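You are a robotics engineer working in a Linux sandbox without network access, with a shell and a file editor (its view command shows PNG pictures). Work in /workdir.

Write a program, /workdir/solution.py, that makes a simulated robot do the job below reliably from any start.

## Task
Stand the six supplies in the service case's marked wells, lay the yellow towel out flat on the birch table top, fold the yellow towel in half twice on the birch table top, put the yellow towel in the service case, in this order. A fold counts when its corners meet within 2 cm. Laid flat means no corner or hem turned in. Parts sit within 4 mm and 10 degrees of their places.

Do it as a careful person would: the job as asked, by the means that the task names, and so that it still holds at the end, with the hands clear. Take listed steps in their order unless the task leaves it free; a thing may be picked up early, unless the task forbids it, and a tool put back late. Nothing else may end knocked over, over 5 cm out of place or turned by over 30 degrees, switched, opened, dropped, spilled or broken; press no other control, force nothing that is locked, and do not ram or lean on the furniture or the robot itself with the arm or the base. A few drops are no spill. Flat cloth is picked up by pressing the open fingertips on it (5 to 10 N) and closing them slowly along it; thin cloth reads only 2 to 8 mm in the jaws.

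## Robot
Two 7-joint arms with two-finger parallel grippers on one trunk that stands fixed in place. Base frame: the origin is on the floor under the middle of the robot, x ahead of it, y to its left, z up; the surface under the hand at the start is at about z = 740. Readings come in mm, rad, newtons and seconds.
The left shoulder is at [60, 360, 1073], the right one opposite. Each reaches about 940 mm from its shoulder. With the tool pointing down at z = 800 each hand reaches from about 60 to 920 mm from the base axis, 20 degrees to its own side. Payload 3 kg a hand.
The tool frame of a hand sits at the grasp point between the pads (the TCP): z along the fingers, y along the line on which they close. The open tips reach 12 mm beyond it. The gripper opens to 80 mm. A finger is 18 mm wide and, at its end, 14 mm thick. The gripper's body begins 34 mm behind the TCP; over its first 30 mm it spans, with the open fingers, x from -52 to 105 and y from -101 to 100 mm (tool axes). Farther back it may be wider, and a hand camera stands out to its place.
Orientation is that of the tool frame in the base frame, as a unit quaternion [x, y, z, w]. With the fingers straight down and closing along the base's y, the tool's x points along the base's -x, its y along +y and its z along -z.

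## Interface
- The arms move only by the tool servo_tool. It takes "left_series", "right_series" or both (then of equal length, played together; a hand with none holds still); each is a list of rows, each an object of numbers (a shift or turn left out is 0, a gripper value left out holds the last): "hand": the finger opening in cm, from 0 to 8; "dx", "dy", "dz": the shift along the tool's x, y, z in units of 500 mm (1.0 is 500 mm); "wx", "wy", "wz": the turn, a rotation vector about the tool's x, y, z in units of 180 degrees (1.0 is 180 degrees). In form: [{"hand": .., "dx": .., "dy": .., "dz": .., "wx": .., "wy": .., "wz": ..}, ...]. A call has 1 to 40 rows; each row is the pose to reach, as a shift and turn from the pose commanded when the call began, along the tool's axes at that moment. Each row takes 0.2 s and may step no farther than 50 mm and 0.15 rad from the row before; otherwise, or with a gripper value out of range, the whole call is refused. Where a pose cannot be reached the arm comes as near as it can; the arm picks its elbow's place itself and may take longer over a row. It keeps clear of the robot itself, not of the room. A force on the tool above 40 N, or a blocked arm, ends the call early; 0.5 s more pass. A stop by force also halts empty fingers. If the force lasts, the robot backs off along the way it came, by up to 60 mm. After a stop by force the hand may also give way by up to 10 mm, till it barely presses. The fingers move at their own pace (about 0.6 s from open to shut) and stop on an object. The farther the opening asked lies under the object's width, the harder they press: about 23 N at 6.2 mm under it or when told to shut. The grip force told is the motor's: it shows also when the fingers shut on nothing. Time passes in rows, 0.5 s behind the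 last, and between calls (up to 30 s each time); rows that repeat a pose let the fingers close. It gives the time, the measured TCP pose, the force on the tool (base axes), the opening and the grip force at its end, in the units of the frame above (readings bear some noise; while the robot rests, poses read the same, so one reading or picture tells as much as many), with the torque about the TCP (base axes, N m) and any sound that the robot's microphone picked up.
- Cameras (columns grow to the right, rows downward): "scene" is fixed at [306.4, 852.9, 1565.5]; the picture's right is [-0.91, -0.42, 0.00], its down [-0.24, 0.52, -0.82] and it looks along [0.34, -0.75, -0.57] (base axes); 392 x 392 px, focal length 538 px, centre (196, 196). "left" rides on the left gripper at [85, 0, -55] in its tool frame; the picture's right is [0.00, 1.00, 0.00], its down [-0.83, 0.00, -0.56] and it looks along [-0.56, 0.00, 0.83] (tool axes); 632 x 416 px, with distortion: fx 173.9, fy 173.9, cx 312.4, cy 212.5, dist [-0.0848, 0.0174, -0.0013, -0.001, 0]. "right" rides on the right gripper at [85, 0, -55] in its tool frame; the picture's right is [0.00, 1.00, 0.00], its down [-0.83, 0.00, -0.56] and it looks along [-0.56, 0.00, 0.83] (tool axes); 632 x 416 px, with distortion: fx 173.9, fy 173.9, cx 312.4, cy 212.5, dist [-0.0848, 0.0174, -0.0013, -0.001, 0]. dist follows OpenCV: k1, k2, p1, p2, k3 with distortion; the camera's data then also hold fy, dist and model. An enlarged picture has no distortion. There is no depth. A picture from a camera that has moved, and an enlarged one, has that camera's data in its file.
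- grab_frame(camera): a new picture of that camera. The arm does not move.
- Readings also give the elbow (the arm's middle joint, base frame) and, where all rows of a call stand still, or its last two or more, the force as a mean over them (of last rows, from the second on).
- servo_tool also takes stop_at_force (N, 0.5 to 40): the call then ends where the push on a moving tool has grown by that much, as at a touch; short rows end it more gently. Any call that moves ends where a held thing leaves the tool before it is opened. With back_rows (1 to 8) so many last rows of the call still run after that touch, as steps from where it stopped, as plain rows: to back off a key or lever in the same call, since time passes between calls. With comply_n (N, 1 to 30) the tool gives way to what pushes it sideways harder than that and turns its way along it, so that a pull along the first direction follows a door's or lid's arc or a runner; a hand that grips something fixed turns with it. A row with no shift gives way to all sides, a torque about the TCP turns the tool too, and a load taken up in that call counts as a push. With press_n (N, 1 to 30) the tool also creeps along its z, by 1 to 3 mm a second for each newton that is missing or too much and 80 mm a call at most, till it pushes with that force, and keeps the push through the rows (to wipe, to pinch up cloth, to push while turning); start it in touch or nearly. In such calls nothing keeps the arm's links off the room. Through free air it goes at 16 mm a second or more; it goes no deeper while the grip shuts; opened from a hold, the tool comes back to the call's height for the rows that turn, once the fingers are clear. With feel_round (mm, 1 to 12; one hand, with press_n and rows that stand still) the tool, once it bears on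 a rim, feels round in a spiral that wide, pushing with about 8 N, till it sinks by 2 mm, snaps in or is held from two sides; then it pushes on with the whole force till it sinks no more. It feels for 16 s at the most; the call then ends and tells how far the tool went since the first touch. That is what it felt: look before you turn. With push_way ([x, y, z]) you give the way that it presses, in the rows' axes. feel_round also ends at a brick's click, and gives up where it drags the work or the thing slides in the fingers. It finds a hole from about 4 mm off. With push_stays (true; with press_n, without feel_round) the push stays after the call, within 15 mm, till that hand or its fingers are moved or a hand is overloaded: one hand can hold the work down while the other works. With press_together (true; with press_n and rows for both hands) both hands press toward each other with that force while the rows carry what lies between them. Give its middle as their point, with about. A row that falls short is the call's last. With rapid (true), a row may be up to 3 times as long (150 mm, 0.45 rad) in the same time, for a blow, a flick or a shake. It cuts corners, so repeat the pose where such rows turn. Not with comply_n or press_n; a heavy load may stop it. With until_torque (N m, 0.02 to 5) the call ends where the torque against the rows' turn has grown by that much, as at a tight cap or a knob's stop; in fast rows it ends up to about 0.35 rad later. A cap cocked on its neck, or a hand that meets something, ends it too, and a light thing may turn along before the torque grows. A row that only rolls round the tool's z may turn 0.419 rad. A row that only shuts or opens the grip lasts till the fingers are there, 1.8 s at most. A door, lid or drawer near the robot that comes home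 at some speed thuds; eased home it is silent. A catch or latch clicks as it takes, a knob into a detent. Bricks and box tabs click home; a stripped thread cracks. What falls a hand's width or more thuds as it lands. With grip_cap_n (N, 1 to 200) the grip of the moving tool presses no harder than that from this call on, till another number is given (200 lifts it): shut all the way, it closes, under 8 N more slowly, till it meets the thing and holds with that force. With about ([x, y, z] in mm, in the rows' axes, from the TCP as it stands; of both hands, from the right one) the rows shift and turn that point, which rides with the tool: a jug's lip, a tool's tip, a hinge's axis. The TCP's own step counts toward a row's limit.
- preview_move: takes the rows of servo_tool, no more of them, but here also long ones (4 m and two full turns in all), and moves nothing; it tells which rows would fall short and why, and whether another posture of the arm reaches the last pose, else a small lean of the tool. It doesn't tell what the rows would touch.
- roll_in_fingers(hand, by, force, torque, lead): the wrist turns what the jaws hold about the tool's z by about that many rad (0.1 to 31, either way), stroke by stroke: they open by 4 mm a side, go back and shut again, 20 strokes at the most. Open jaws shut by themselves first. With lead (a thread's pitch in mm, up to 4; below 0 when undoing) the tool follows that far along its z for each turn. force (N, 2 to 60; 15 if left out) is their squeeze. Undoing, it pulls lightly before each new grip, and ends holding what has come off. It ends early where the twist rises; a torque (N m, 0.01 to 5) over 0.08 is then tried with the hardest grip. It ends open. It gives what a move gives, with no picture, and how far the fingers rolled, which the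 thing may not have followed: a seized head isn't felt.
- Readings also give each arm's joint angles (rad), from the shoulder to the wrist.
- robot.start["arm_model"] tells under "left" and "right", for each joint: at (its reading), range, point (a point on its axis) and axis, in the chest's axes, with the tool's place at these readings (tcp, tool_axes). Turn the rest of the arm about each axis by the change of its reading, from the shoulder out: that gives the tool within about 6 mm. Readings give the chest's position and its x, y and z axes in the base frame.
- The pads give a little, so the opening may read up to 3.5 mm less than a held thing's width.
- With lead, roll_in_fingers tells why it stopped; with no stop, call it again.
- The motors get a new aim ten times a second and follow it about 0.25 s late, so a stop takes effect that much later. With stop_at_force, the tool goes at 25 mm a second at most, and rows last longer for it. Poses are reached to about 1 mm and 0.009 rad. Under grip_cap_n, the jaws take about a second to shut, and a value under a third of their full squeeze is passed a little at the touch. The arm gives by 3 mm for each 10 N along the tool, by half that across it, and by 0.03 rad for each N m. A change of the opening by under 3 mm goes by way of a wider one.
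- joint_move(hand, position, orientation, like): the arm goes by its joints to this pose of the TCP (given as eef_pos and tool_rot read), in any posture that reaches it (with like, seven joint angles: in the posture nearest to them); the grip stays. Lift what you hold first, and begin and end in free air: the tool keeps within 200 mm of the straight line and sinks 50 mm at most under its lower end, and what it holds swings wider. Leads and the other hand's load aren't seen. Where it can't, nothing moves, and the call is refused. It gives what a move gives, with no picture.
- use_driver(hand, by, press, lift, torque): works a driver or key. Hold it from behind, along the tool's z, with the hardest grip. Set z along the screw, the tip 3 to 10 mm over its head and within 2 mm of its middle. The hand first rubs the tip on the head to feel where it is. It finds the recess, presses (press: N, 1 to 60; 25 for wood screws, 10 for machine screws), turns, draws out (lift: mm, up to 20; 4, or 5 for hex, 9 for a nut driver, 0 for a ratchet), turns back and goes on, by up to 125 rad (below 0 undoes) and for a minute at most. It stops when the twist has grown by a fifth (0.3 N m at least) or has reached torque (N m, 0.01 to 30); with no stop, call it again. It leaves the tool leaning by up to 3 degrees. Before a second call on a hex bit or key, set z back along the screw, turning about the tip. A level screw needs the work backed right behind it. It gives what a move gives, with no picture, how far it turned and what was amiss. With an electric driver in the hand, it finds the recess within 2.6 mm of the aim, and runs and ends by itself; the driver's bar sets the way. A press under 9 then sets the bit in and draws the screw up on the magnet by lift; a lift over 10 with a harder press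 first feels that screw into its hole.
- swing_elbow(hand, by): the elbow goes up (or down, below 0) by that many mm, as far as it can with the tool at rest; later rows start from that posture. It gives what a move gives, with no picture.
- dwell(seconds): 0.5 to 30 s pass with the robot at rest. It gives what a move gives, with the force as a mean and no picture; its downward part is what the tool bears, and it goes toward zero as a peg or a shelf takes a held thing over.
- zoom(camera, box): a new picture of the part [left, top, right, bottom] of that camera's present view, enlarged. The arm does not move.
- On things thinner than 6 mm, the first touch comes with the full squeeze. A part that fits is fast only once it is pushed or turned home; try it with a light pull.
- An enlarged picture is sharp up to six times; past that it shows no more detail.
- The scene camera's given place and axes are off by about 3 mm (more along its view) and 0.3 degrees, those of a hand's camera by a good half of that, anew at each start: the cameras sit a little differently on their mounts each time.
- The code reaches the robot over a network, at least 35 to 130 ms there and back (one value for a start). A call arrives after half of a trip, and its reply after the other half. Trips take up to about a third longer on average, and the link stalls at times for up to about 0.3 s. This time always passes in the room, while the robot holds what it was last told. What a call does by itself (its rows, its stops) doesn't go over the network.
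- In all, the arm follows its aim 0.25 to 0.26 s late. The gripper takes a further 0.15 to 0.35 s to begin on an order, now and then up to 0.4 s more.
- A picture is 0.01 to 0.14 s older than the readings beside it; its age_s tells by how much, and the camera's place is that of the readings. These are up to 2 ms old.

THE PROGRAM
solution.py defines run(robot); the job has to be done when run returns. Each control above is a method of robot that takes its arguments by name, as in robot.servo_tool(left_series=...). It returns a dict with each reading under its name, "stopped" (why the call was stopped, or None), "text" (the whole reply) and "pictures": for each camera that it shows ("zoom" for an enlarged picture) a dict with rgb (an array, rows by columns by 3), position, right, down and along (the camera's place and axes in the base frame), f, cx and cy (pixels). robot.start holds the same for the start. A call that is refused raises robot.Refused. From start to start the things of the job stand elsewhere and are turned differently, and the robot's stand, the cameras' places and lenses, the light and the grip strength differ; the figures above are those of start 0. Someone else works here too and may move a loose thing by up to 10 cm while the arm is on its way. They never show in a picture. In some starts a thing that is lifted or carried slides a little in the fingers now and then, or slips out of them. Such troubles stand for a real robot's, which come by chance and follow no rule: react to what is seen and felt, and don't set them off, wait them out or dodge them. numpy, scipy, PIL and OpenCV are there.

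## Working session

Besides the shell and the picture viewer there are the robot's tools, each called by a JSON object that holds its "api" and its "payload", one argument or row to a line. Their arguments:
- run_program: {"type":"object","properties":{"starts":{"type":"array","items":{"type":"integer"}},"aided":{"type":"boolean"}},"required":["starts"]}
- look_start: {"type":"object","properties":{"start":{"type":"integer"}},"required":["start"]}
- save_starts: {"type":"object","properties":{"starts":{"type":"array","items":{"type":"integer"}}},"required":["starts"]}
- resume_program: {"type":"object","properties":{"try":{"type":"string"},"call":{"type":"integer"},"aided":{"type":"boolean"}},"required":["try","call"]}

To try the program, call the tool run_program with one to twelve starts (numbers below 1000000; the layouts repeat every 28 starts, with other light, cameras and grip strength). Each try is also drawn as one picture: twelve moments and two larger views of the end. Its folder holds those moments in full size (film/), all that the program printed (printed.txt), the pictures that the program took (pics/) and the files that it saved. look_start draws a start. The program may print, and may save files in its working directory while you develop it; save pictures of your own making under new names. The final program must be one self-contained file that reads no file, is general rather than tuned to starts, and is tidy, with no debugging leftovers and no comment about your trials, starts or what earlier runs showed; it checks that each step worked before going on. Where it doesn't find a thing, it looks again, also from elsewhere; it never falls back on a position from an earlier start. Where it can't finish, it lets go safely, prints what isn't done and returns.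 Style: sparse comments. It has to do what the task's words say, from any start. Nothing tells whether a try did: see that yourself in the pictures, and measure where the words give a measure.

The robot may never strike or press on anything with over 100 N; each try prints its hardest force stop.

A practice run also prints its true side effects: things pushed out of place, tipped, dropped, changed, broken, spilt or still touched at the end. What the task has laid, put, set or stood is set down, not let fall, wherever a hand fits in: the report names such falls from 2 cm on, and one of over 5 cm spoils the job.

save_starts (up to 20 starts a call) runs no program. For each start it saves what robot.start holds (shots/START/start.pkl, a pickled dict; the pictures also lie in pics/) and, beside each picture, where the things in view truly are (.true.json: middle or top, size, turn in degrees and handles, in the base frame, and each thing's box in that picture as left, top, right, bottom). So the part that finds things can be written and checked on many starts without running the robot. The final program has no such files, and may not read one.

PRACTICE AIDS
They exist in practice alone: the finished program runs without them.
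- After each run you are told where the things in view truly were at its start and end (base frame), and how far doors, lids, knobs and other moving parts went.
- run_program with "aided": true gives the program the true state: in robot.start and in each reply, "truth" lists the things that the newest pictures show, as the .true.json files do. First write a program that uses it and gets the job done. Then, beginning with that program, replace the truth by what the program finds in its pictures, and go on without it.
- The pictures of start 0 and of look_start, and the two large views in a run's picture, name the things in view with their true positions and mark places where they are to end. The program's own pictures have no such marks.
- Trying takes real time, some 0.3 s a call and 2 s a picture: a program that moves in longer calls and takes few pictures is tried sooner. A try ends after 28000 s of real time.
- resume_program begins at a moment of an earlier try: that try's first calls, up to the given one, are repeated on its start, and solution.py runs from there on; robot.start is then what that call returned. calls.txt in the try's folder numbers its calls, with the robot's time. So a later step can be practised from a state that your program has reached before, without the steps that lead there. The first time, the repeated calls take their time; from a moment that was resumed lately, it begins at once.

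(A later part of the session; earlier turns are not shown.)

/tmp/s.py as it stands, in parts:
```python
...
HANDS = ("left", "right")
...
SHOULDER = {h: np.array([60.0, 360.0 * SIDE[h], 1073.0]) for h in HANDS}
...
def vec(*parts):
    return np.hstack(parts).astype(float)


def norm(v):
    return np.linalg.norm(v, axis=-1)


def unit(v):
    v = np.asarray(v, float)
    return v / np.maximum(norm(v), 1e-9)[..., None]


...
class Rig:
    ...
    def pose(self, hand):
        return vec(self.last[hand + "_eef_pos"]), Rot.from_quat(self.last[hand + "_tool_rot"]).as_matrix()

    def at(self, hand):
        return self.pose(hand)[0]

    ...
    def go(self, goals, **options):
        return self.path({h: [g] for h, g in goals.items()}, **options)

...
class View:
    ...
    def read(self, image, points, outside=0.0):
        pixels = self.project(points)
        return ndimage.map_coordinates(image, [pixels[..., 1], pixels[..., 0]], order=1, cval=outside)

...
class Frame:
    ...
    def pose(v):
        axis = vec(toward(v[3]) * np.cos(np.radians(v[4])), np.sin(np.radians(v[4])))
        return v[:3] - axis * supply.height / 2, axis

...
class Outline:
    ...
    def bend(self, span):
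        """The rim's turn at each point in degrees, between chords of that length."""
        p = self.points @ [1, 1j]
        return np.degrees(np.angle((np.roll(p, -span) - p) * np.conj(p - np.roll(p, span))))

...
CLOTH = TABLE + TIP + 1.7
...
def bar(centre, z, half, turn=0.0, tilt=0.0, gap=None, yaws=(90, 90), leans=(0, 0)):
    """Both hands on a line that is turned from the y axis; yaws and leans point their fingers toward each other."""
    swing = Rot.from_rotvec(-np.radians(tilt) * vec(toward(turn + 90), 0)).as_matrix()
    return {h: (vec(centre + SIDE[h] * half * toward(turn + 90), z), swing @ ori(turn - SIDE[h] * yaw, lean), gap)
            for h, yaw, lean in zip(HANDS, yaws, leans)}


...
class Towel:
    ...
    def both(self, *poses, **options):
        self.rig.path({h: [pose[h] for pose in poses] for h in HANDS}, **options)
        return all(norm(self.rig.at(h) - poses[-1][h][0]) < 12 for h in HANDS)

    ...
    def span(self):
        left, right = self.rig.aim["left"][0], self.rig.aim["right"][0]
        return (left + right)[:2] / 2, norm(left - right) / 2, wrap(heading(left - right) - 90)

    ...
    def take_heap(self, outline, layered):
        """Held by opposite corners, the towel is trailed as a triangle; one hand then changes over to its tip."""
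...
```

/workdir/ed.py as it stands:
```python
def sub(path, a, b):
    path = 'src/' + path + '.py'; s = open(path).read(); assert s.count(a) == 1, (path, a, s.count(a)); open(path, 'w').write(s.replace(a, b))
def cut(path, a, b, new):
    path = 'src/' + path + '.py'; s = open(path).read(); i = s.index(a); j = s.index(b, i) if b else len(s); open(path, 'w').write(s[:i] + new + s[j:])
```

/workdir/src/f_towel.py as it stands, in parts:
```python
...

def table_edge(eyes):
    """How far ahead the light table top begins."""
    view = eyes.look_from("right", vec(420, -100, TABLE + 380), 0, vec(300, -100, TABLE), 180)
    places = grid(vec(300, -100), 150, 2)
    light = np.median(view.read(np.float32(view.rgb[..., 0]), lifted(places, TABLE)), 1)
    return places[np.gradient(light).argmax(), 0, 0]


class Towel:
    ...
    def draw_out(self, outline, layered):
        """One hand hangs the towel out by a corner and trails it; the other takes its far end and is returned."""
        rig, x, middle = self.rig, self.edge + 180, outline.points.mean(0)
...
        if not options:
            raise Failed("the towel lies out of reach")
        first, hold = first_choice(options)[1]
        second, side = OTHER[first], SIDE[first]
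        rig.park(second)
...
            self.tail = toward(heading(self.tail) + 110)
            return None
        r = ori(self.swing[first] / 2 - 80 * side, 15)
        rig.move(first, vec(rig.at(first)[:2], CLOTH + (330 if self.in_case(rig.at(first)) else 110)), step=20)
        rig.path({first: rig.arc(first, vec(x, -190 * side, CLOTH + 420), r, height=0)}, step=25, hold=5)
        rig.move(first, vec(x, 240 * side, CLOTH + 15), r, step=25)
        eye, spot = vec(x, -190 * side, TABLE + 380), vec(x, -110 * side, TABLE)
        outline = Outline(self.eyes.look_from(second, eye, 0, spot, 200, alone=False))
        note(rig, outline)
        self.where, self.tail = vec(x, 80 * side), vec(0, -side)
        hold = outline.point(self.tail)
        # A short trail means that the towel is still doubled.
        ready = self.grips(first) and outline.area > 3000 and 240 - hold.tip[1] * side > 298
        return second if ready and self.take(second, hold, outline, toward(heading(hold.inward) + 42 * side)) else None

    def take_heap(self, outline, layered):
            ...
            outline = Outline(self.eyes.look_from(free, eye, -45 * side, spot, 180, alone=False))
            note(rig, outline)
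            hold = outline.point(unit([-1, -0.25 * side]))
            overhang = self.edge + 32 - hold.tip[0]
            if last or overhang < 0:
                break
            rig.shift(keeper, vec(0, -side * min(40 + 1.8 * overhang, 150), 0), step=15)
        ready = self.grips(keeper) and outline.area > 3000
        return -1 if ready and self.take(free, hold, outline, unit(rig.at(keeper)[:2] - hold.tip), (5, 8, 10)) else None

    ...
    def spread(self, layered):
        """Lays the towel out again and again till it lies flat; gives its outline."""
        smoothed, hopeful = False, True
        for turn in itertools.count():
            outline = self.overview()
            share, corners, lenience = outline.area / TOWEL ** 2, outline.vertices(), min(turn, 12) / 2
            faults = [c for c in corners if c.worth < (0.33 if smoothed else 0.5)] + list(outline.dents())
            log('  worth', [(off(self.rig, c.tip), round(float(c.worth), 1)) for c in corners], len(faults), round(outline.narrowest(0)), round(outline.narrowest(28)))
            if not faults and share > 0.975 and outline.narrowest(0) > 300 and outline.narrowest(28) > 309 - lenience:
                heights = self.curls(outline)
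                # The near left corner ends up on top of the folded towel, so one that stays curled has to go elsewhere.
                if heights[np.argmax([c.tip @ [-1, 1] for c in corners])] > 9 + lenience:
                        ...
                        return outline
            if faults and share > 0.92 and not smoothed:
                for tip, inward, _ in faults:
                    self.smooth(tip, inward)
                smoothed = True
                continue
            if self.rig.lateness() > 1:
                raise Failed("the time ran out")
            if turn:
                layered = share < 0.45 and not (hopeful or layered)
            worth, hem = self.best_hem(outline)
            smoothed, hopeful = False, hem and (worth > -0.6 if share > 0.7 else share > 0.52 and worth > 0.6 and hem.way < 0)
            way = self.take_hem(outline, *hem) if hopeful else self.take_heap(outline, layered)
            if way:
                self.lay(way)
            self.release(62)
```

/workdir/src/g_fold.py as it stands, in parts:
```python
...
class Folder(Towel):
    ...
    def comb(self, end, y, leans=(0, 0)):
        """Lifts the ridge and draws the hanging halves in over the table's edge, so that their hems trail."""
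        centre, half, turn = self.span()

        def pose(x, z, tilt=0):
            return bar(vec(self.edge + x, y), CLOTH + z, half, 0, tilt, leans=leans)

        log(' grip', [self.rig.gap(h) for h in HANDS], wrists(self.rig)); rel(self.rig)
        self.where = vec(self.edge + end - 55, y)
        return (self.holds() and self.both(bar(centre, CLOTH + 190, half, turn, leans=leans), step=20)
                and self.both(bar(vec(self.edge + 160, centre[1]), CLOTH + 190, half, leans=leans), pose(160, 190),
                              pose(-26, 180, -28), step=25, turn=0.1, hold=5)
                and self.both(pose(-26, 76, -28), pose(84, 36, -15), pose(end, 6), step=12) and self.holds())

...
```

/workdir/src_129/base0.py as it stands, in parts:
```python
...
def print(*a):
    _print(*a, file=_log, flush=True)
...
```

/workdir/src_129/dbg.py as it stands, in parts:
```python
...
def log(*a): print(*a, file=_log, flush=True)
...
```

View /workdir/v/a.png

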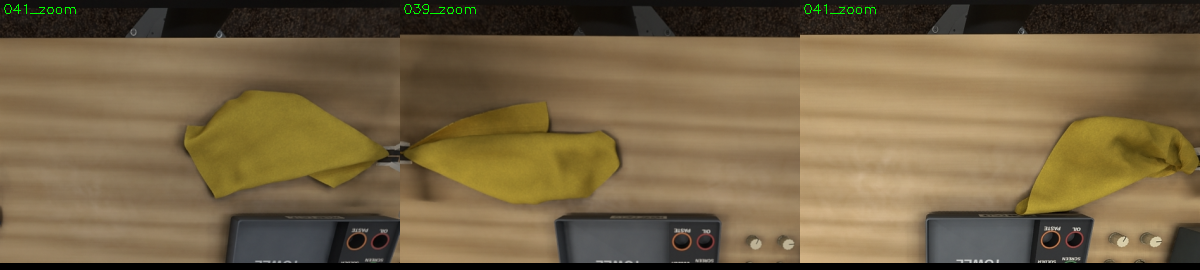

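```bash
cd /workdir; python3 - <<'E'
from ed import *
sub('f_towel','vec(x, -190 * side, CLOTH + 420)','vec(x - 35, -255 * side, CLOTH + 400)')
sub('f_towel','240 - hold.tip[1] * side > 298','norm(hold.tip - rig.at(first)[:2]) > 296')
sub('f_towel','(5, 8, 10)','(3.5, 6, 10)')
sub('f_towel','''        smoothed, hopeful = False, True
''','''        smoothed, misses = False, int(layered) * 2 - 1
''')
sub('f_towel','''            if turn:
                layered = share < 0.45 and not (hopeful or layered)
''','''            misses = misses + 1 if share < 0.45 or not turn else 0
''')
sub('f_towel','self.take_heap(outline, layered)\n            if way','self.take_heap(outline, misses % 3 == 2)\n            if way')
sub('f_towel','''        centre, half, turn = self.span()
        half = np.clip(half - 15, least, most - 28)
        self.rig.go({h: (vec(self.rig.at(h)[:2], CLOTH + 85), None, None) for h in HANDS}, step=20)
        self.both(*[bar(centre + t * (home - centre), CLOTH + 85 + 235 * t ** 1.3, half, (1 - t) * turn, yaws=yaws)
''','''        centre, half, turn = self.span()
        half = np.clip(half - 15, least, most - 28)
        self.both(uncramped({h: (vec(self.rig.at(h)[:2], CLOTH + 85), None, None) for h in HANDS}), step=20)
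        self.both(*[uncramped(bar(centre + t * (home - centre), CLOTH + 85 + 235 * t ** 1.3, half, (1 - t) * turn, yaws=yaws))
''')
sub('f_towel','''def table_edge(eyes):''','''def uncramped(poses):
    """Moves each hand out to where its elbow has room to bend."""
    outward = {h: vec(pose[0][:2] - SHOULDER[h][:2], 0) for h, pose in poses.items()}
    return {h: (p + max(315 - norm(outward[h]), 0) * unit(outward[h]), r, gap) for h, (p, r, gap) in poses.items()}


def table_edge(eyes):''')
E
cat > curl.py <<'E'
import glob, numpy as np, re, sys
for d in sorted(sum((glob.glob(f'runs/{a}_*') for a in sys.argv[1:]), [])):
    T=re.split(r'(?m)^view',open(d+'/log.txt').read())[1:]; K=lambda t:np.array(eval(re.search(r'own=(\S+)',t)[1]),float)
    j=next((j for j,t in enumerate(T) if ' in [' in t),None)
    if j is None: continue
    i=max(i for i in range(j) if 'curls' in T[i]); F=K(T[i]); o=[(F[:,:2]@w).argmax() for w in ([-1,-1],[1,-1],[1,1],[-1,1])]
    est=dict(re.findall(r"'c(\d):\d+', (-?\d+)\)",T[i].split('curls')[1]))
    Q=K(T[j+1]) if j+1<len(T) else np.array(eval(re.search(r' in \[.*?\] \S+ (\S+)',T[j])[1]),float)
    D=np.linalg.norm(Q[:,None]-Q,axis=2).max(); S=K(T[j]); 
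    print(d[5:].replace('_start',':'),''.join(map(str,o)),'flat',*(F[o,2]-741).astype(int),'est',*[est.get(str(k)) for k in o],'tab z',*(S[o,2]-741).astype(int),'bay z',*(Q[o,2]-748).astype(int),'x',*(Q[o,0]-Q[o[0],0]).astype(int),'max',round(D))
E
python3 curl.py 122 125 129 130
```

```text
122:12 2301 flat 0 0 1 0 est 0 -1 1 0 tab z 0 1 1 4 bay z 0 1 3 5 x 0 -3 -4 1 max 7
122:9 1230 flat 0 0 1 0 est -4 -3 0 0 tab z 1 1 2 5 bay z 1 2 3 6 x 0 -3 -6 4 max 11
125:1 0123 flat 4 0 0 0 est 6 1 1 0 tab z 2 1 1 2 bay z 0 1 2 3 x 0 -3 -5 -2 max 7
125:14 2103 flat 5 18 0 8 est 5 15 1 8 tab z 0 9 9 16 bay z 0 11 12 19 x 0 -2 -6 9 max 22
125:16 1032 flat 10 1 11 4 est 7 -1 12 4 tab z 0 1 3 8 bay z 0 1 3 8 x 0 -2 -3 3 max 11
125:3 1032 flat 17 0 2 5 est 17 -1 2 5 tab z 0 1 0 11 bay z 0 1 4 14 x 0 1 -9 3 max 18
129:0 1230 flat 0 0 0 1 est 0 0 0 0 tab z 0 1 3 6 bay z 0 2 3 7 x 0 -3 -5 0 max 7
129:13 1032 flat 6 0 3 0 est 5 -3 3 0 tab z 0 0 2 3 bay z 0 2 3 5 x 0 -4 -3 3 max 8
129:15 0123 flat 0 0 0 0 est -5 -4 -1 0 tab z 0 2 5 7 bay z 0 0 7 7 x 0 -6 -9 7 max 17
129:4 1230 flat 0 0 2 1 est -4 -2 2 0 tab z 0 0 1 6 bay z 2 2 4 8 x 0 -7 -10 -7 max 11
130:30 2103 flat 3 12 1 10 est 5 14 2 9 tab z 0 3 7 17 bay z 0 5 8 18 x 0 -1 0 11 max 21
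130:33 1032 flat 7 0 14 2 est 7 -2 11 2 tab z 0 1 2 8 bay z 9 15 18 11 x 0 0 0 9 max 13
130:39 0123 flat 1 1 0 2 est 3 1 1 1 tab z 0 2 7 8 bay z 0 2 6 7 x 0 -2 -1 2 max 7
```

```bash
cd /workdir && wc -l src/*.py && cat mk.sh
```

```text
   223 src/a_motion.py
   127 src/b_vision.py
    74 src/base0.py
   159 src/c_find.py
     1 src/cal.py
   339 src/d_supplies.py
   103 src/dbg.py
    10 src/e0.py
    35 src/e1.py
     6 src/e10.py
     8 src/e11.py
    15 src/e12.py
    19 src/e13.py
    21 src/e14.py
    19 src/e15.py
    25 src/e16.py
    15 src/e17.py
    20 src/e18.py
    18 src/e19.py
    26 src/e2.py
     3 src/e20.py
    23 src/e21.py
    21 src/e22.py
    38 src/e23.py
    45 src/e24.py
    23 src/e25.py
    34 src/e26.py
    25 src/e27.py
    41 src/e28.py
    23 src/e29.py
    36 src/e3.py
     5 src/e30.py
     6 src/e31.py
    31 src/e32.py
    18 src/e33.py
    13 src/e34.py
    13 src/e35.py
    12 src/e36.py
    20 src/e37.py
    20 src/e38.py
    19 src/e4.py
    13 src/e5.py
    34 src/e6.py
    16 src/e7.py
    14 src/e8.py
    20 src/e9.py
    97 src/e_outline.py
   384 src/f_towel.py
   207 src/g_fold.py
    44 src/h_main.py
  2561 total
cd /workdir; cat src/a_motion.py src/b_vision.py src/c_find.py src/d_supplies.py src/e_outline.py src/f_towel.py src/g_fold.py src/h_main.py src/dbg.py src/cal.py src/$1.py > solution.py; python3 -c "import ast;ast.parse(open('solution.py').read())"
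```

```bash
cd /workdir && cat src/f_towel.py
```

```text
CLOTH = TABLE + TIP + 1.7
Pinch = namedtuple("Pinch", "place axes opening swing")
Hem = namedtuple("Hem", "holds way turn along")


def bar(centre, z, half, turn=0.0, tilt=0.0, gap=None, yaws=(90, 90), leans=(0, 0)):
    """Both hands on a line that is turned from the y axis; yaws and leans point their fingers toward each other."""
    swing = Rot.from_rotvec(-np.radians(tilt) * vec(toward(turn + 90), 0)).as_matrix()
    return {h: (vec(centre + SIDE[h] * half * toward(turn + 90), z), swing @ ori(turn - SIDE[h] * yaw, lean), gap)
            for h, yaw, lean in zip(HANDS, yaws, leans)}


def uncramped(poses):
    """Moves each hand out to where its elbow has room to bend."""
    outward = {h: vec(pose[0][:2] - SHOULDER[h][:2], 0) for h, pose in poses.items()}
    return {h: (p + max(315 - norm(outward[h]), 0) * unit(outward[h]), r, gap) for h, (p, r, gap) in poses.items()}


def table_edge(eyes):
    """How far ahead the light table top begins."""
    view = eyes.look_from("right", vec(420, -100, TABLE + 380), 0, vec(300, -100, TABLE), 180)
    places = grid(vec(300, -100), 150, 2)
    light = np.median(view.read(np.float32(view.rgb[..., 0]), lifted(places, TABLE)), 1)
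    return places[np.gradient(light).argmax(), 0, 0]


class Towel:
    def __init__(self, rig, eyes, case, obstacles):
        self.rig, self.eyes, self.case, self.obstacles = rig, eyes, case, obstacles
        self.edge, y = table_edge(eyes), case(0, -338)[1]
        log('edge', self.edge, case(-375, 0)[0])
        self.zone = vec(max(492 - 45 * ramp(-y, 290, 390), self.edge + 195), y)
        self.where = case(-30, -330)
        self.swing = dict.fromkeys(HANDS, 0)
        self.tail = toward(125)
        self.tried = []
        self.dice = np.random.default_rng(0)

    def overview(self):
        for spot in [self.where, self.zone] + [self.case(p) for p in ((-230, -100), (0, -60), (120, -330), (-230, 200))]:
            for _ in range(3):
                hand = "left" if spot[1] > 100 else "right"
                eye = vec(max(spot[0], 380), spot[1], TABLE + 400)
                outline = Outline(self.eyes.look_from(hand, eye, 0, vec(spot, TABLE), 280))
                if outline.area < 6000:
                    break
                moved, spot = norm(outline.middle - spot), outline.middle
                if outline.whole and moved + outline.radius < 220:
                    self.where = spot
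                    outline = Outline(self.eyes.look(hand, vec(spot, TABLE), outline.radius + 15))
                    note(self.rig, outline)
                    return outline
        raise Failed("the towel was not found")

    def both(self, *poses, **options):
        self.rig.path({h: [pose[h] for pose in poses] for h in HANDS}, **options)
        return all(norm(self.rig.at(h) - poses[-1][h][0]) < 12 for h in HANDS)

    def grips(self, hand):
        return 0.7 < self.rig.gap(hand) < 25

    def holds(self):
        return all(self.grips(h) for h in HANDS)

    def span(self):
        left, right = self.rig.aim["left"][0], self.rig.aim["right"][0]
        return (left + right)[:2] / 2, norm(left - right) / 2, wrap(heading(left - right) - 90)

    def press(self, hands, force, gap=None, hold=0):
        down = (-UP @ self.rig.aim[hands[0]][1]).tolist()
        options = {"push_way": down} if len(hands) == 1 and down[2] < 0.99 else {}
        return self.rig.go({h: (None, None, gap) for h in hands}, hold=hold, press_n=force, **options)

    def touch(self, hands, force, gap=None):
        return any(not self.press(hands, force, gap, hold=4) for _ in range(3))

    def bear(self, **forces):
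        """Sinks the fingertips in short steps till each hand rests on the cloth with about its force."""
        rig = self.rig
        for _ in range(10):
            missing = {h: force - rig.force(h)[2] for h, force in forces.items()}
            if max(map(abs, missing.values())) < 1.2:
                break
            rig.go({h: (rig.aim[h][0] - np.clip(0.36 * m, -3, 3) * UP, None, None) for h, m in missing.items()}, hold=2)
        log('  bear', [(float(rig.at(h)[2]), float(rig.force(h)[2])) for h in forces])
        return all(rig.force(h)[2] > force / 3 and rig.at(h)[2] < CLOTH + 25 for h, force in forces.items())

    def descend(self, hand, p, r, opening):
        self.rig.path({hand: [(None, None, opening), (p + 50 * UP, r, opening), (p + 7 * UP, r, opening)]}, step=25)
        return norm(self.rig.at(hand) - p - 7 * UP) < 8

    def pinch(self, hands, opening, force):
        for _ in range(3):
            if self.touch(hands, force, opening) and not self.press(hands, force, 0):
                for h in hands: log(' pinch', h, force, angles(self.rig.aim[h][1]).round(), self.rig.at(h).round(), self.rig.gap(h))
                return all(self.grips(h) for h in hands)
        return False

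    def graze(self, hand, pose):
        """Shuts the fingers ever lower over the cloth till they catch its top layer."""
        for z in (11, 8.5, 6, 4, 2):
            self.rig.path({hand: [(pose.place + 22 * UP, pose.axes, None), (None, None, pose.opening),
                                  (pose.place + z * UP, None, None)]}, step=15, hold=1)
            self.rig.move(hand, gap=0)
            if self.grips(hand):
                log(' pinch', hand, f'0.{z:02.0f}', [], self.rig.gap(hand))
                return True
        return False

    def fits(self, hand, p, r, gap):
        return (p[0] > self.edge + 45 and in_reach(hand, p, r) and in_reach(hand, p + 110 * UP, r)
                and clearance(p, r, gap, self.obstacles) > 4)

    def in_case(self, p):
        return (abs(self.case.local(p)) < [100, 145]).all()

    def hover(self, hand, p, r, gap):
        """Goes to a pose over the towel, high enough to pass the supplies."""
        self.rig.travel(hand, p, r, gap, height=CLOTH + (100 if self.case.local(self.rig.at(hand))[1] < -150 else 130))

    def corner_pose(self, hand, hold, layered=False):
        """Where and how a hand can pinch behind a corner, and how far it is swung from the corner's line; or None."""
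        line, (depths, opening) = heading(hold.inward), ((78, 66, 90, 48), 44) if layered else ((36, 46, 58), 56)
        options = itertools.product(depths, (0, 22, -22, 45, -45), (0, 10, -10, 19, -20, -30))
        for depth, swing, lean in sorted(options, key=lambda o: 4 * o[0] + abs(o[1]) + abs(o[2])):
            spot = hold.tip + depth * hold.inward - 17 * np.sin(np.radians(2 * swing)) * toward(line + 90)
            p = vec(spot, CLOTH + abs(lean) / 9 + 9 * self.in_case(spot))
            if self.fits(hand, p, ori(line + swing, lean), opening):
                return Pinch(p, ori(line + swing, lean), opening, swing)
        return None

    def hem_pose(self, hand, hold, along, outline):
        """At a square corner, a pinch whose ridge runs along the hem leaves the towel its full width."""
        across = toward(heading(along) + 90)
        across = across * np.sign(across @ hold.inward)
        run, depth = ((outline.points - hold.tip) @ np.c_[along, across]).T
        rim = [run[abs(depth - d) < 4].min(initial=99) for d in (10, 39, 68)]
        for lean in (0, 10, 19, -12, -24) if max(rim) < 32 else ():
            p = vec(hold.tip + 39 * across + max(rim[0] + 14, rim[1] + 12, rim[2] + 4) * along, CLOTH + abs(lean) / 9)
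            if self.fits(hand, p, ori(heading(along), lean), 48):
                return Pinch(p, ori(heading(along), lean), 48, None)
        return None

    def take(self, hand, hold, outline, along, forces=(6, 8, 10), layered=False):
        """Looks at a corner again from close by and pinches it; with no force, only its top layer."""
        def plan():
            return (along is not None and self.hem_pose(hand, hold, outline.hem(hold.tip, along), outline)
                    or self.corner_pose(hand, hold, layered))

        pose = plan()
        for force in forces if pose else ():
            self.hover(hand, pose.place + 110 * UP, pose.axes, 80)
            outline = Outline(self.eyes.look(hand, vec(hold.tip, TABLE), 125))
            outline.points = outline.points[norm(outline.points - hold.tip) < 95]
            if len(outline.points) < 60:
                break
            before, hold = hold, outline.farthest(-hold.inward)
            log('  seen', hold.tip.round(), off(self.rig, hold.tip))
            pose = (plan() if force < 10 else self.corner_pose(hand, hold)) or norm(hold.tip - before.tip) < 8 and pose
            if not pose or not self.descend(hand, pose.place + 15 * UP * (not force), pose.axes, pose.opening):
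                break
            self.swing[hand] = pose.swing
            if self.pinch([hand], pose.opening, force) if force else self.graze(hand, pose):
                return True
        return False

    def release(self, opening):
        """Opens the hands, but only low over the table."""
        rig = self.rig
        aloft = [h for h in HANDS if self.grips(h) and rig.at(h)[2] > CLOTH + 45]
        if aloft:
            inward = vec(self.edge + 150 - np.mean([rig.at(h)[0] for h in aloft]), 0, 0)
            spots = {h: rig.aim[h][0] + inward for h in aloft}
            rig.path({h: [(p, ori(angles(rig.aim[h][1])[0], 7), None), (vec(p[:2], CLOTH + 20), None, None)]
                      for h, p in spots.items()}, step=20)
        low = [h for h in HANDS if rig.at(h)[2] < CLOTH + 100]
        if low:
            rig.go({h: (None, None, max(opening, rig.gap(h))) for h in low}, hold=1)
            rig.go({h: (rig.aim[h][0] + 50 * UP, None, None) for h in low}, step=20)
        if len(low) == 2 and self.span()[1] < 125:
            apart = vec(20 * toward(self.span()[2] + 90) + [0, 70], 0)
            rig.go({h: (rig.aim[h][0] + SIDE[h] * apart + 90 * UP, None, None) for h in low})

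    def draw_out(self, outline, layered):
        """One hand hangs the towel out by a corner and trails it; the other takes its far end and is returned."""
        rig, x, middle = self.rig, self.edge + 180, outline.points.mean(0)
        options = [(c.worth + (c.tip @ self.tail + norm(c.tip - middle)) / 55 + self.dice.normal(0, 0.15), (hand, c))
                   for hand in HANDS for c in outline.corners() if self.corner_pose(hand, c, layered)]
        if not options:
            raise Failed("the towel lies out of reach")
        first, hold = first_choice(options)[1]
        second, side = OTHER[first], SIDE[first]
        rig.park(second)
        if not self.take(first, hold, outline, None, (0, 4, 8, 10), layered):
            self.tail = toward(heading(self.tail) + 110)
            return None
        r = ori(self.swing[first] / 2 - 80 * side, 15)
        rig.move(first, vec(rig.at(first)[:2], CLOTH + (330 if self.in_case(rig.at(first)) else 110)), step=20)
        rig.path({first: rig.arc(first, vec(x - 35, -255 * side, CLOTH + 400), r, height=0)}, step=25, hold=5)
        rig.move(first, vec(x, 240 * side, CLOTH + 15), r, step=25)
        eye, spot = vec(x, -190 * side, TABLE + 380), vec(x, -110 * side, TABLE)
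        outline = Outline(self.eyes.look_from(second, eye, 0, spot, 200, alone=False))
        note(rig, outline)
        self.where, self.tail = vec(x, 80 * side), vec(0, -side)
        hold = outline.point(self.tail)
        # A short trail means that the towel is still doubled.
        ready = self.grips(first) and outline.area > 3000 and norm(hold.tip - rig.at(first)[:2]) > 296
        return second if ready and self.take(second, hold, outline, toward(heading(hold.inward) + 42 * side)) else None

    def take_heap(self, outline, layered):
        """Held by opposite corners, the towel is trailed as a triangle; one hand then changes over to its tip."""
        rig, keeper = self.rig, self.draw_out(outline, layered)
        if not keeper:
            return None
        free = OTHER[keeper]
        side = SIDE[free]
        yaws = [125 if self.swing[h] is None else 90 for h in HANDS]
        half = self.tauten(vec(self.edge + 160, 55 * side), 125, 200, yaws)
        if not self.holds() or half < 150:
            return -1 if self.holds() else None
        course = [(-22, 260, -35), (-22, 90, -30), (85, 70, -20), (215, 25, 0)]
        poses = [bar(vec(self.edge + x, 55 * side), CLOTH + z, half - 10, 0, tilt, yaws=yaws) for x, z, tilt in course]
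        if not (self.both(poses[0], step=20, hold=4) and self.both(*poses[1:], step=18)):
            return None
        rig.move(free, gap=62, hold=1)
        leaning = ori(angles(rig.aim[keeper][1])[0], 14)
        rig.go({free: (rig.aim[free][0] + 70 * UP, None, None), keeper: (None, leaning, None)}, step=20)
        eye, spot = vec(self.edge + 80, 200 * side, TABLE + 330), vec(self.edge + 120, 40 * side, TABLE)
        self.where, self.tail = vec(self.edge + 180, 55 * side), np.zeros(2)
        for last in (False, True):
            outline = Outline(self.eyes.look_from(free, eye, -45 * side, spot, 180, alone=False))
            note(rig, outline)
            hold = outline.point(unit([-1, -0.25 * side]))
            overhang = self.edge + 32 - hold.tip[0]
            if last or overhang < 0:
                break
            rig.shift(keeper, vec(0, -side * min(40 + 1.8 * overhang, 150), 0), step=15)
        ready = self.grips(keeper) and outline.area > 3000
        return -1 if ready and self.take(free, hold, outline, unit(rig.at(keeper)[:2] - hold.tip), (3.5, 6, 10)) else None

    def best_hem(self, outline):
        """The side that is most like a whole hem, and not one that has just been tried."""
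        corners, options, nearly_flat = outline.vertices(), [], outline.area > 0.95 * TOWEL ** 2
        for a, b in zip(corners, corners[1:] + corners[:1]):
            length, along = norm(a.tip - b.tip), unit(b.tip - a.tip)
            worth = np.clip([a.worth, b.worth], 0, 0.7).sum() - max(abs(length - TOWEL) - 8, 0) / 40
            for way, holds in ((-1, {"left": a, "right": b}), (1, {"left": b, "right": a})):
                turn = wrap(heading(holds["left"].tip - holds["right"].tip) - 90)
                if -108 < turn < 38 and 215 < length < 340 and all(self.corner_pose(h, holds[h]) for h in HANDS):
                    bonus = 0.5 * (way > 0 if worth > 1.1 else turn < -55) + 1.3 * (way > 0 and nearly_flat)
                    bonus -= (1 + nearly_flat) * sum(along @ t > 0.8 for t in self.tried)
                    if not all(self.hem_pose(h, holds[h], toward(turn - 90 * SIDE[h]), outline) for h in HANDS):
                        bonus -= 0.6 * (worth > 1.1) + 1.4 * nearly_flat
                    options.append((worth + bonus + self.dice.normal(0, 0.05), Hem(holds, way, turn, along)))
        log('  options', [(round(float(o[0]), 1), o[1][1], round(o[1][2])) for o in options])
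        return first_choice(options)

    def take_hem(self, outline, holds, way, turn, along):
        log(' hem', way, round(turn), round(norm(holds['left'].tip - holds['right'].tip)))
        first, second = HANDS if turn > 15 else HANDS[::-1]
        self.tried.append(along)
        self.rig.park(second)
        if not self.take(first, holds[first], outline, toward(turn - 90 * SIDE[first])):
            return None
        p, r = self.rig.aim[first]
        if angles(r)[1] < -5:
            for slack in (0, 20, 40, 60):
                pose = p + vec(slack * toward(turn - 90 * SIDE[first]), 8), ori(angles(r)[0])
                if in_reach(first, *pose) and clearance(*pose, 0, self.obstacles) > 3:
                    self.rig.move(first, *pose, step=12)
                    break
        return way if self.take(second, holds[second], outline, toward(turn - 90 * SIDE[second])) else None

    def tauten(self, home, least, most, yaws=(90, 90)):
        """Lifts the towel to hang over home and draws the hands apart till it pulls; gives half their distance."""
        centre, half, turn = self.span()
        half = np.clip(half - 15, least, most - 28)
        self.both(uncramped({h: (vec(self.rig.at(h)[:2], CLOTH + 85), None, None) for h in HANDS}), step=20)
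        self.both(*[uncramped(bar(centre + t * (home - centre), CLOTH + 85 + 235 * t ** 1.3, half, (1 - t) * turn, yaws=yaws))
                    for t in (0.3, 0.6, 1)], step=30, hold=3)
        self.both(bar(home, CLOTH + 320, most, yaws=yaws), step=1.5, stop_at_force=3)
        log(' taut', round(2 * self.span()[1]), self.rig.gap('left'), self.rig.gap('right'), list(self.swing.values())); rel(self.rig)
        return max(self.span()[1] - 2, least)

    def lay(self, way):
        """Trails the towel by a taut hem, toward the robot (-1) or in over the table's edge (1)."""
        middle, y = self.zone
        half = self.tauten(vec(430, max(y, -300)), 108, 158)
        if not self.holds():
            return
        gathered = [h for h in HANDS if self.swing[h] is not None]
        yaws = [90 + ramp(half, 95, 125) * np.clip(40 * way - SIDE[h] * self.swing[h], -55, 55) if h in gathered else 90
                for h in HANDS]

        def pose(x, z, tilt, aside=0, lean=6 * ramp(-y * way, 300, 380)):
            return bar(vec(x, y + aside + 0.7 * max(146 - half, 0)), CLOTH + z, half, 0, tilt, yaws=yaws, leans=(lean, 0))

        def reached(limit, *rest):
            places = np.linspace(limit, 450, 50)
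            return next((x for x in places if all(in_reach(h, *p[:2]) for h, p in pose(x, *rest).items())), places[-1])

        end = reached(middle + 117 * way, 50, -7 * way)
        if way < 0:
            lean, drop = 22 * ramp(-y, 150, 330), 290 if gathered else 262
            start = reached(self.edge + 550, drop, 35, -20, lean)
            course = [(start - 30, 310, 35, -20, lean), (start, drop, 35, -20, lean), (start - 100, drop - 40, 30, -20, lean)]
        else:
            start, aside = self.edge - 18, max(-340 - y, 0)
            course = [(start, 320, -35, aside), (start, 190, -35, aside), (start + 70, 180, -30), (start + 160, 170, -25)]
        if (self.both(pose(*course[0]), step=20, hold=4)
                and self.both(*[pose(*c) for c in course[1:]], pose(end - 38 * way, 42, 22 * way), step=16, hold=2)
                and self.both(pose(end - 48 * way, 14, 20 * way), pose(end - 52 * way, 6, -7 * way), step=6)):
            self.land(way, pose(end, 0, 0))
            self.where, self.tail, self.tried = vec(end - 117 * way, y), np.zeros(2), [vec(0, way)]

    def land(self, way, level):
        """The leading fingers open with the strip beyond the ridge and pull out the slack; then all four iron the ridge."""
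        rig = self.rig
        self.touch(HANDS, 5)
        self.touch(HANDS, 5, 52)
        for _ in range(3):
            if not rig.go({h: (vec(p[:2] + [0, 5 * SIDE[h]], rig.aim[h][0][2]), None, None) for h, (p, _, _) in level.items()},
                          step=6, press_n=3):
                break
        rig.go({h: (vec(rig.aim[h][0][:2], CLOTH + 1), level[h][1], None) for h in HANDS}, turn=0.04)
        self.touch(HANDS, 5)
        self.touch(HANDS, 5, 76)

    def smooth(self, tip, inward):
        """One fingertip pins the cloth while the other sweeps outward from it, which turns out a curled corner or hem."""
        rig, pin = self.rig, tip + 70 * inward
        for span, lean, hand, flip in itertools.product((80, 68, 56), (0, -15, 15, -28), HANDS[::-1], (1, -1)):
            r = ori(heading(inward) - 90 * flip, lean, -1.2 * flip)
            stroke = [(vec(pin - (gap / 2 + 7) * inward, CLOTH + abs(lean) / 9), r, gap) for gap in range(8, span + 1, 6)]
            if all(self.fits(hand, *pose) for pose in (stroke[0], stroke[-1])):
                rig.park(OTHER[hand])
                self.hover(hand, stroke[0][0] + 25 * UP, r, 8)
                rig.move(hand, stroke[0][0] + 3 * UP, r, step=12)
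                self.bear(**{hand: 5})
                sunk = (rig.aim[hand][0] - stroke[0][0])[2]
                rig.play({hand: [(p + (sunk + 0.008 * gap) * UP, r, gap) for p, r, gap in stroke + stroke[-1:] * 2]})
                log('  smooth', hand, lean, span, off(rig, tip), round(sunk, 1), rig.force(hand), rig.last[hand + '_moment'])
                rig.shift(hand, 30 * UP, step=15)
                return

    def curls(self, outline):
        """How high each corner stands up from the table, from its shift when seen from elsewhere."""
        view = self.eyes.look_from("right", vec(outline.middle + [0, 220], TABLE + 400), 0, vec(outline.middle, TABLE), 200)
        tips = np.array([c.tip for c in Outline(view).vertices()])
        heights = [2 * (c.tip - tips[norm(tips - c.tip).argmin()])[1] for c in outline.vertices()]
        log('  curls', [(off(self.rig, c.tip), round(z)) for c, z in zip(outline.vertices(), heights)])
        return np.array(heights)

    def spread(self, layered):
        """Lays the towel out again and again till it lies flat; gives its outline."""
        smoothed, misses = False, int(layered) * 2 - 1
        for turn in itertools.count():
            outline = self.overview()
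            share, corners, lenience = outline.area / TOWEL ** 2, outline.vertices(), min(turn, 12) / 2
            faults = [c for c in corners if c.worth < (0.33 if smoothed else 0.5)] + list(outline.dents())
            log('  worth', [(off(self.rig, c.tip), round(float(c.worth), 1)) for c in corners], len(faults), round(outline.narrowest(0)), round(outline.narrowest(28)))
            if not faults and share > 0.975 and outline.narrowest(0) > 300 and outline.narrowest(28) > 309 - lenience:
                heights = self.curls(outline)
                # The near left corner ends up on top of the folded towel, so one that stays curled has to go elsewhere.
                if heights[np.argmax([c.tip @ [-1, 1] for c in corners])] > 9 + lenience:
                    self.tried = [vec(0, 1), vec(0, -1)] * 2
                else:
                    faults = [] if smoothed else list(itertools.compress(corners, heights > 17))
                    if not faults:
                        return outline
            if faults and share > 0.92 and not smoothed:
                for tip, inward, _ in faults:
                    self.smooth(tip, inward)
                smoothed = True
                continue
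            if self.rig.lateness() > 1:
                raise Failed("the time ran out")
            misses = misses + 1 if share < 0.45 or not turn else 0
            worth, hem = self.best_hem(outline)
            smoothed, hopeful = False, hem and (worth > -0.6 if share > 0.7 else share > 0.52 and worth > 0.6 and hem.way < 0)
            way = self.take_hem(outline, *hem) if hopeful else self.take_heap(outline, misses % 3 == 2)
            if way:
                self.lay(way)
            self.release(62)
```

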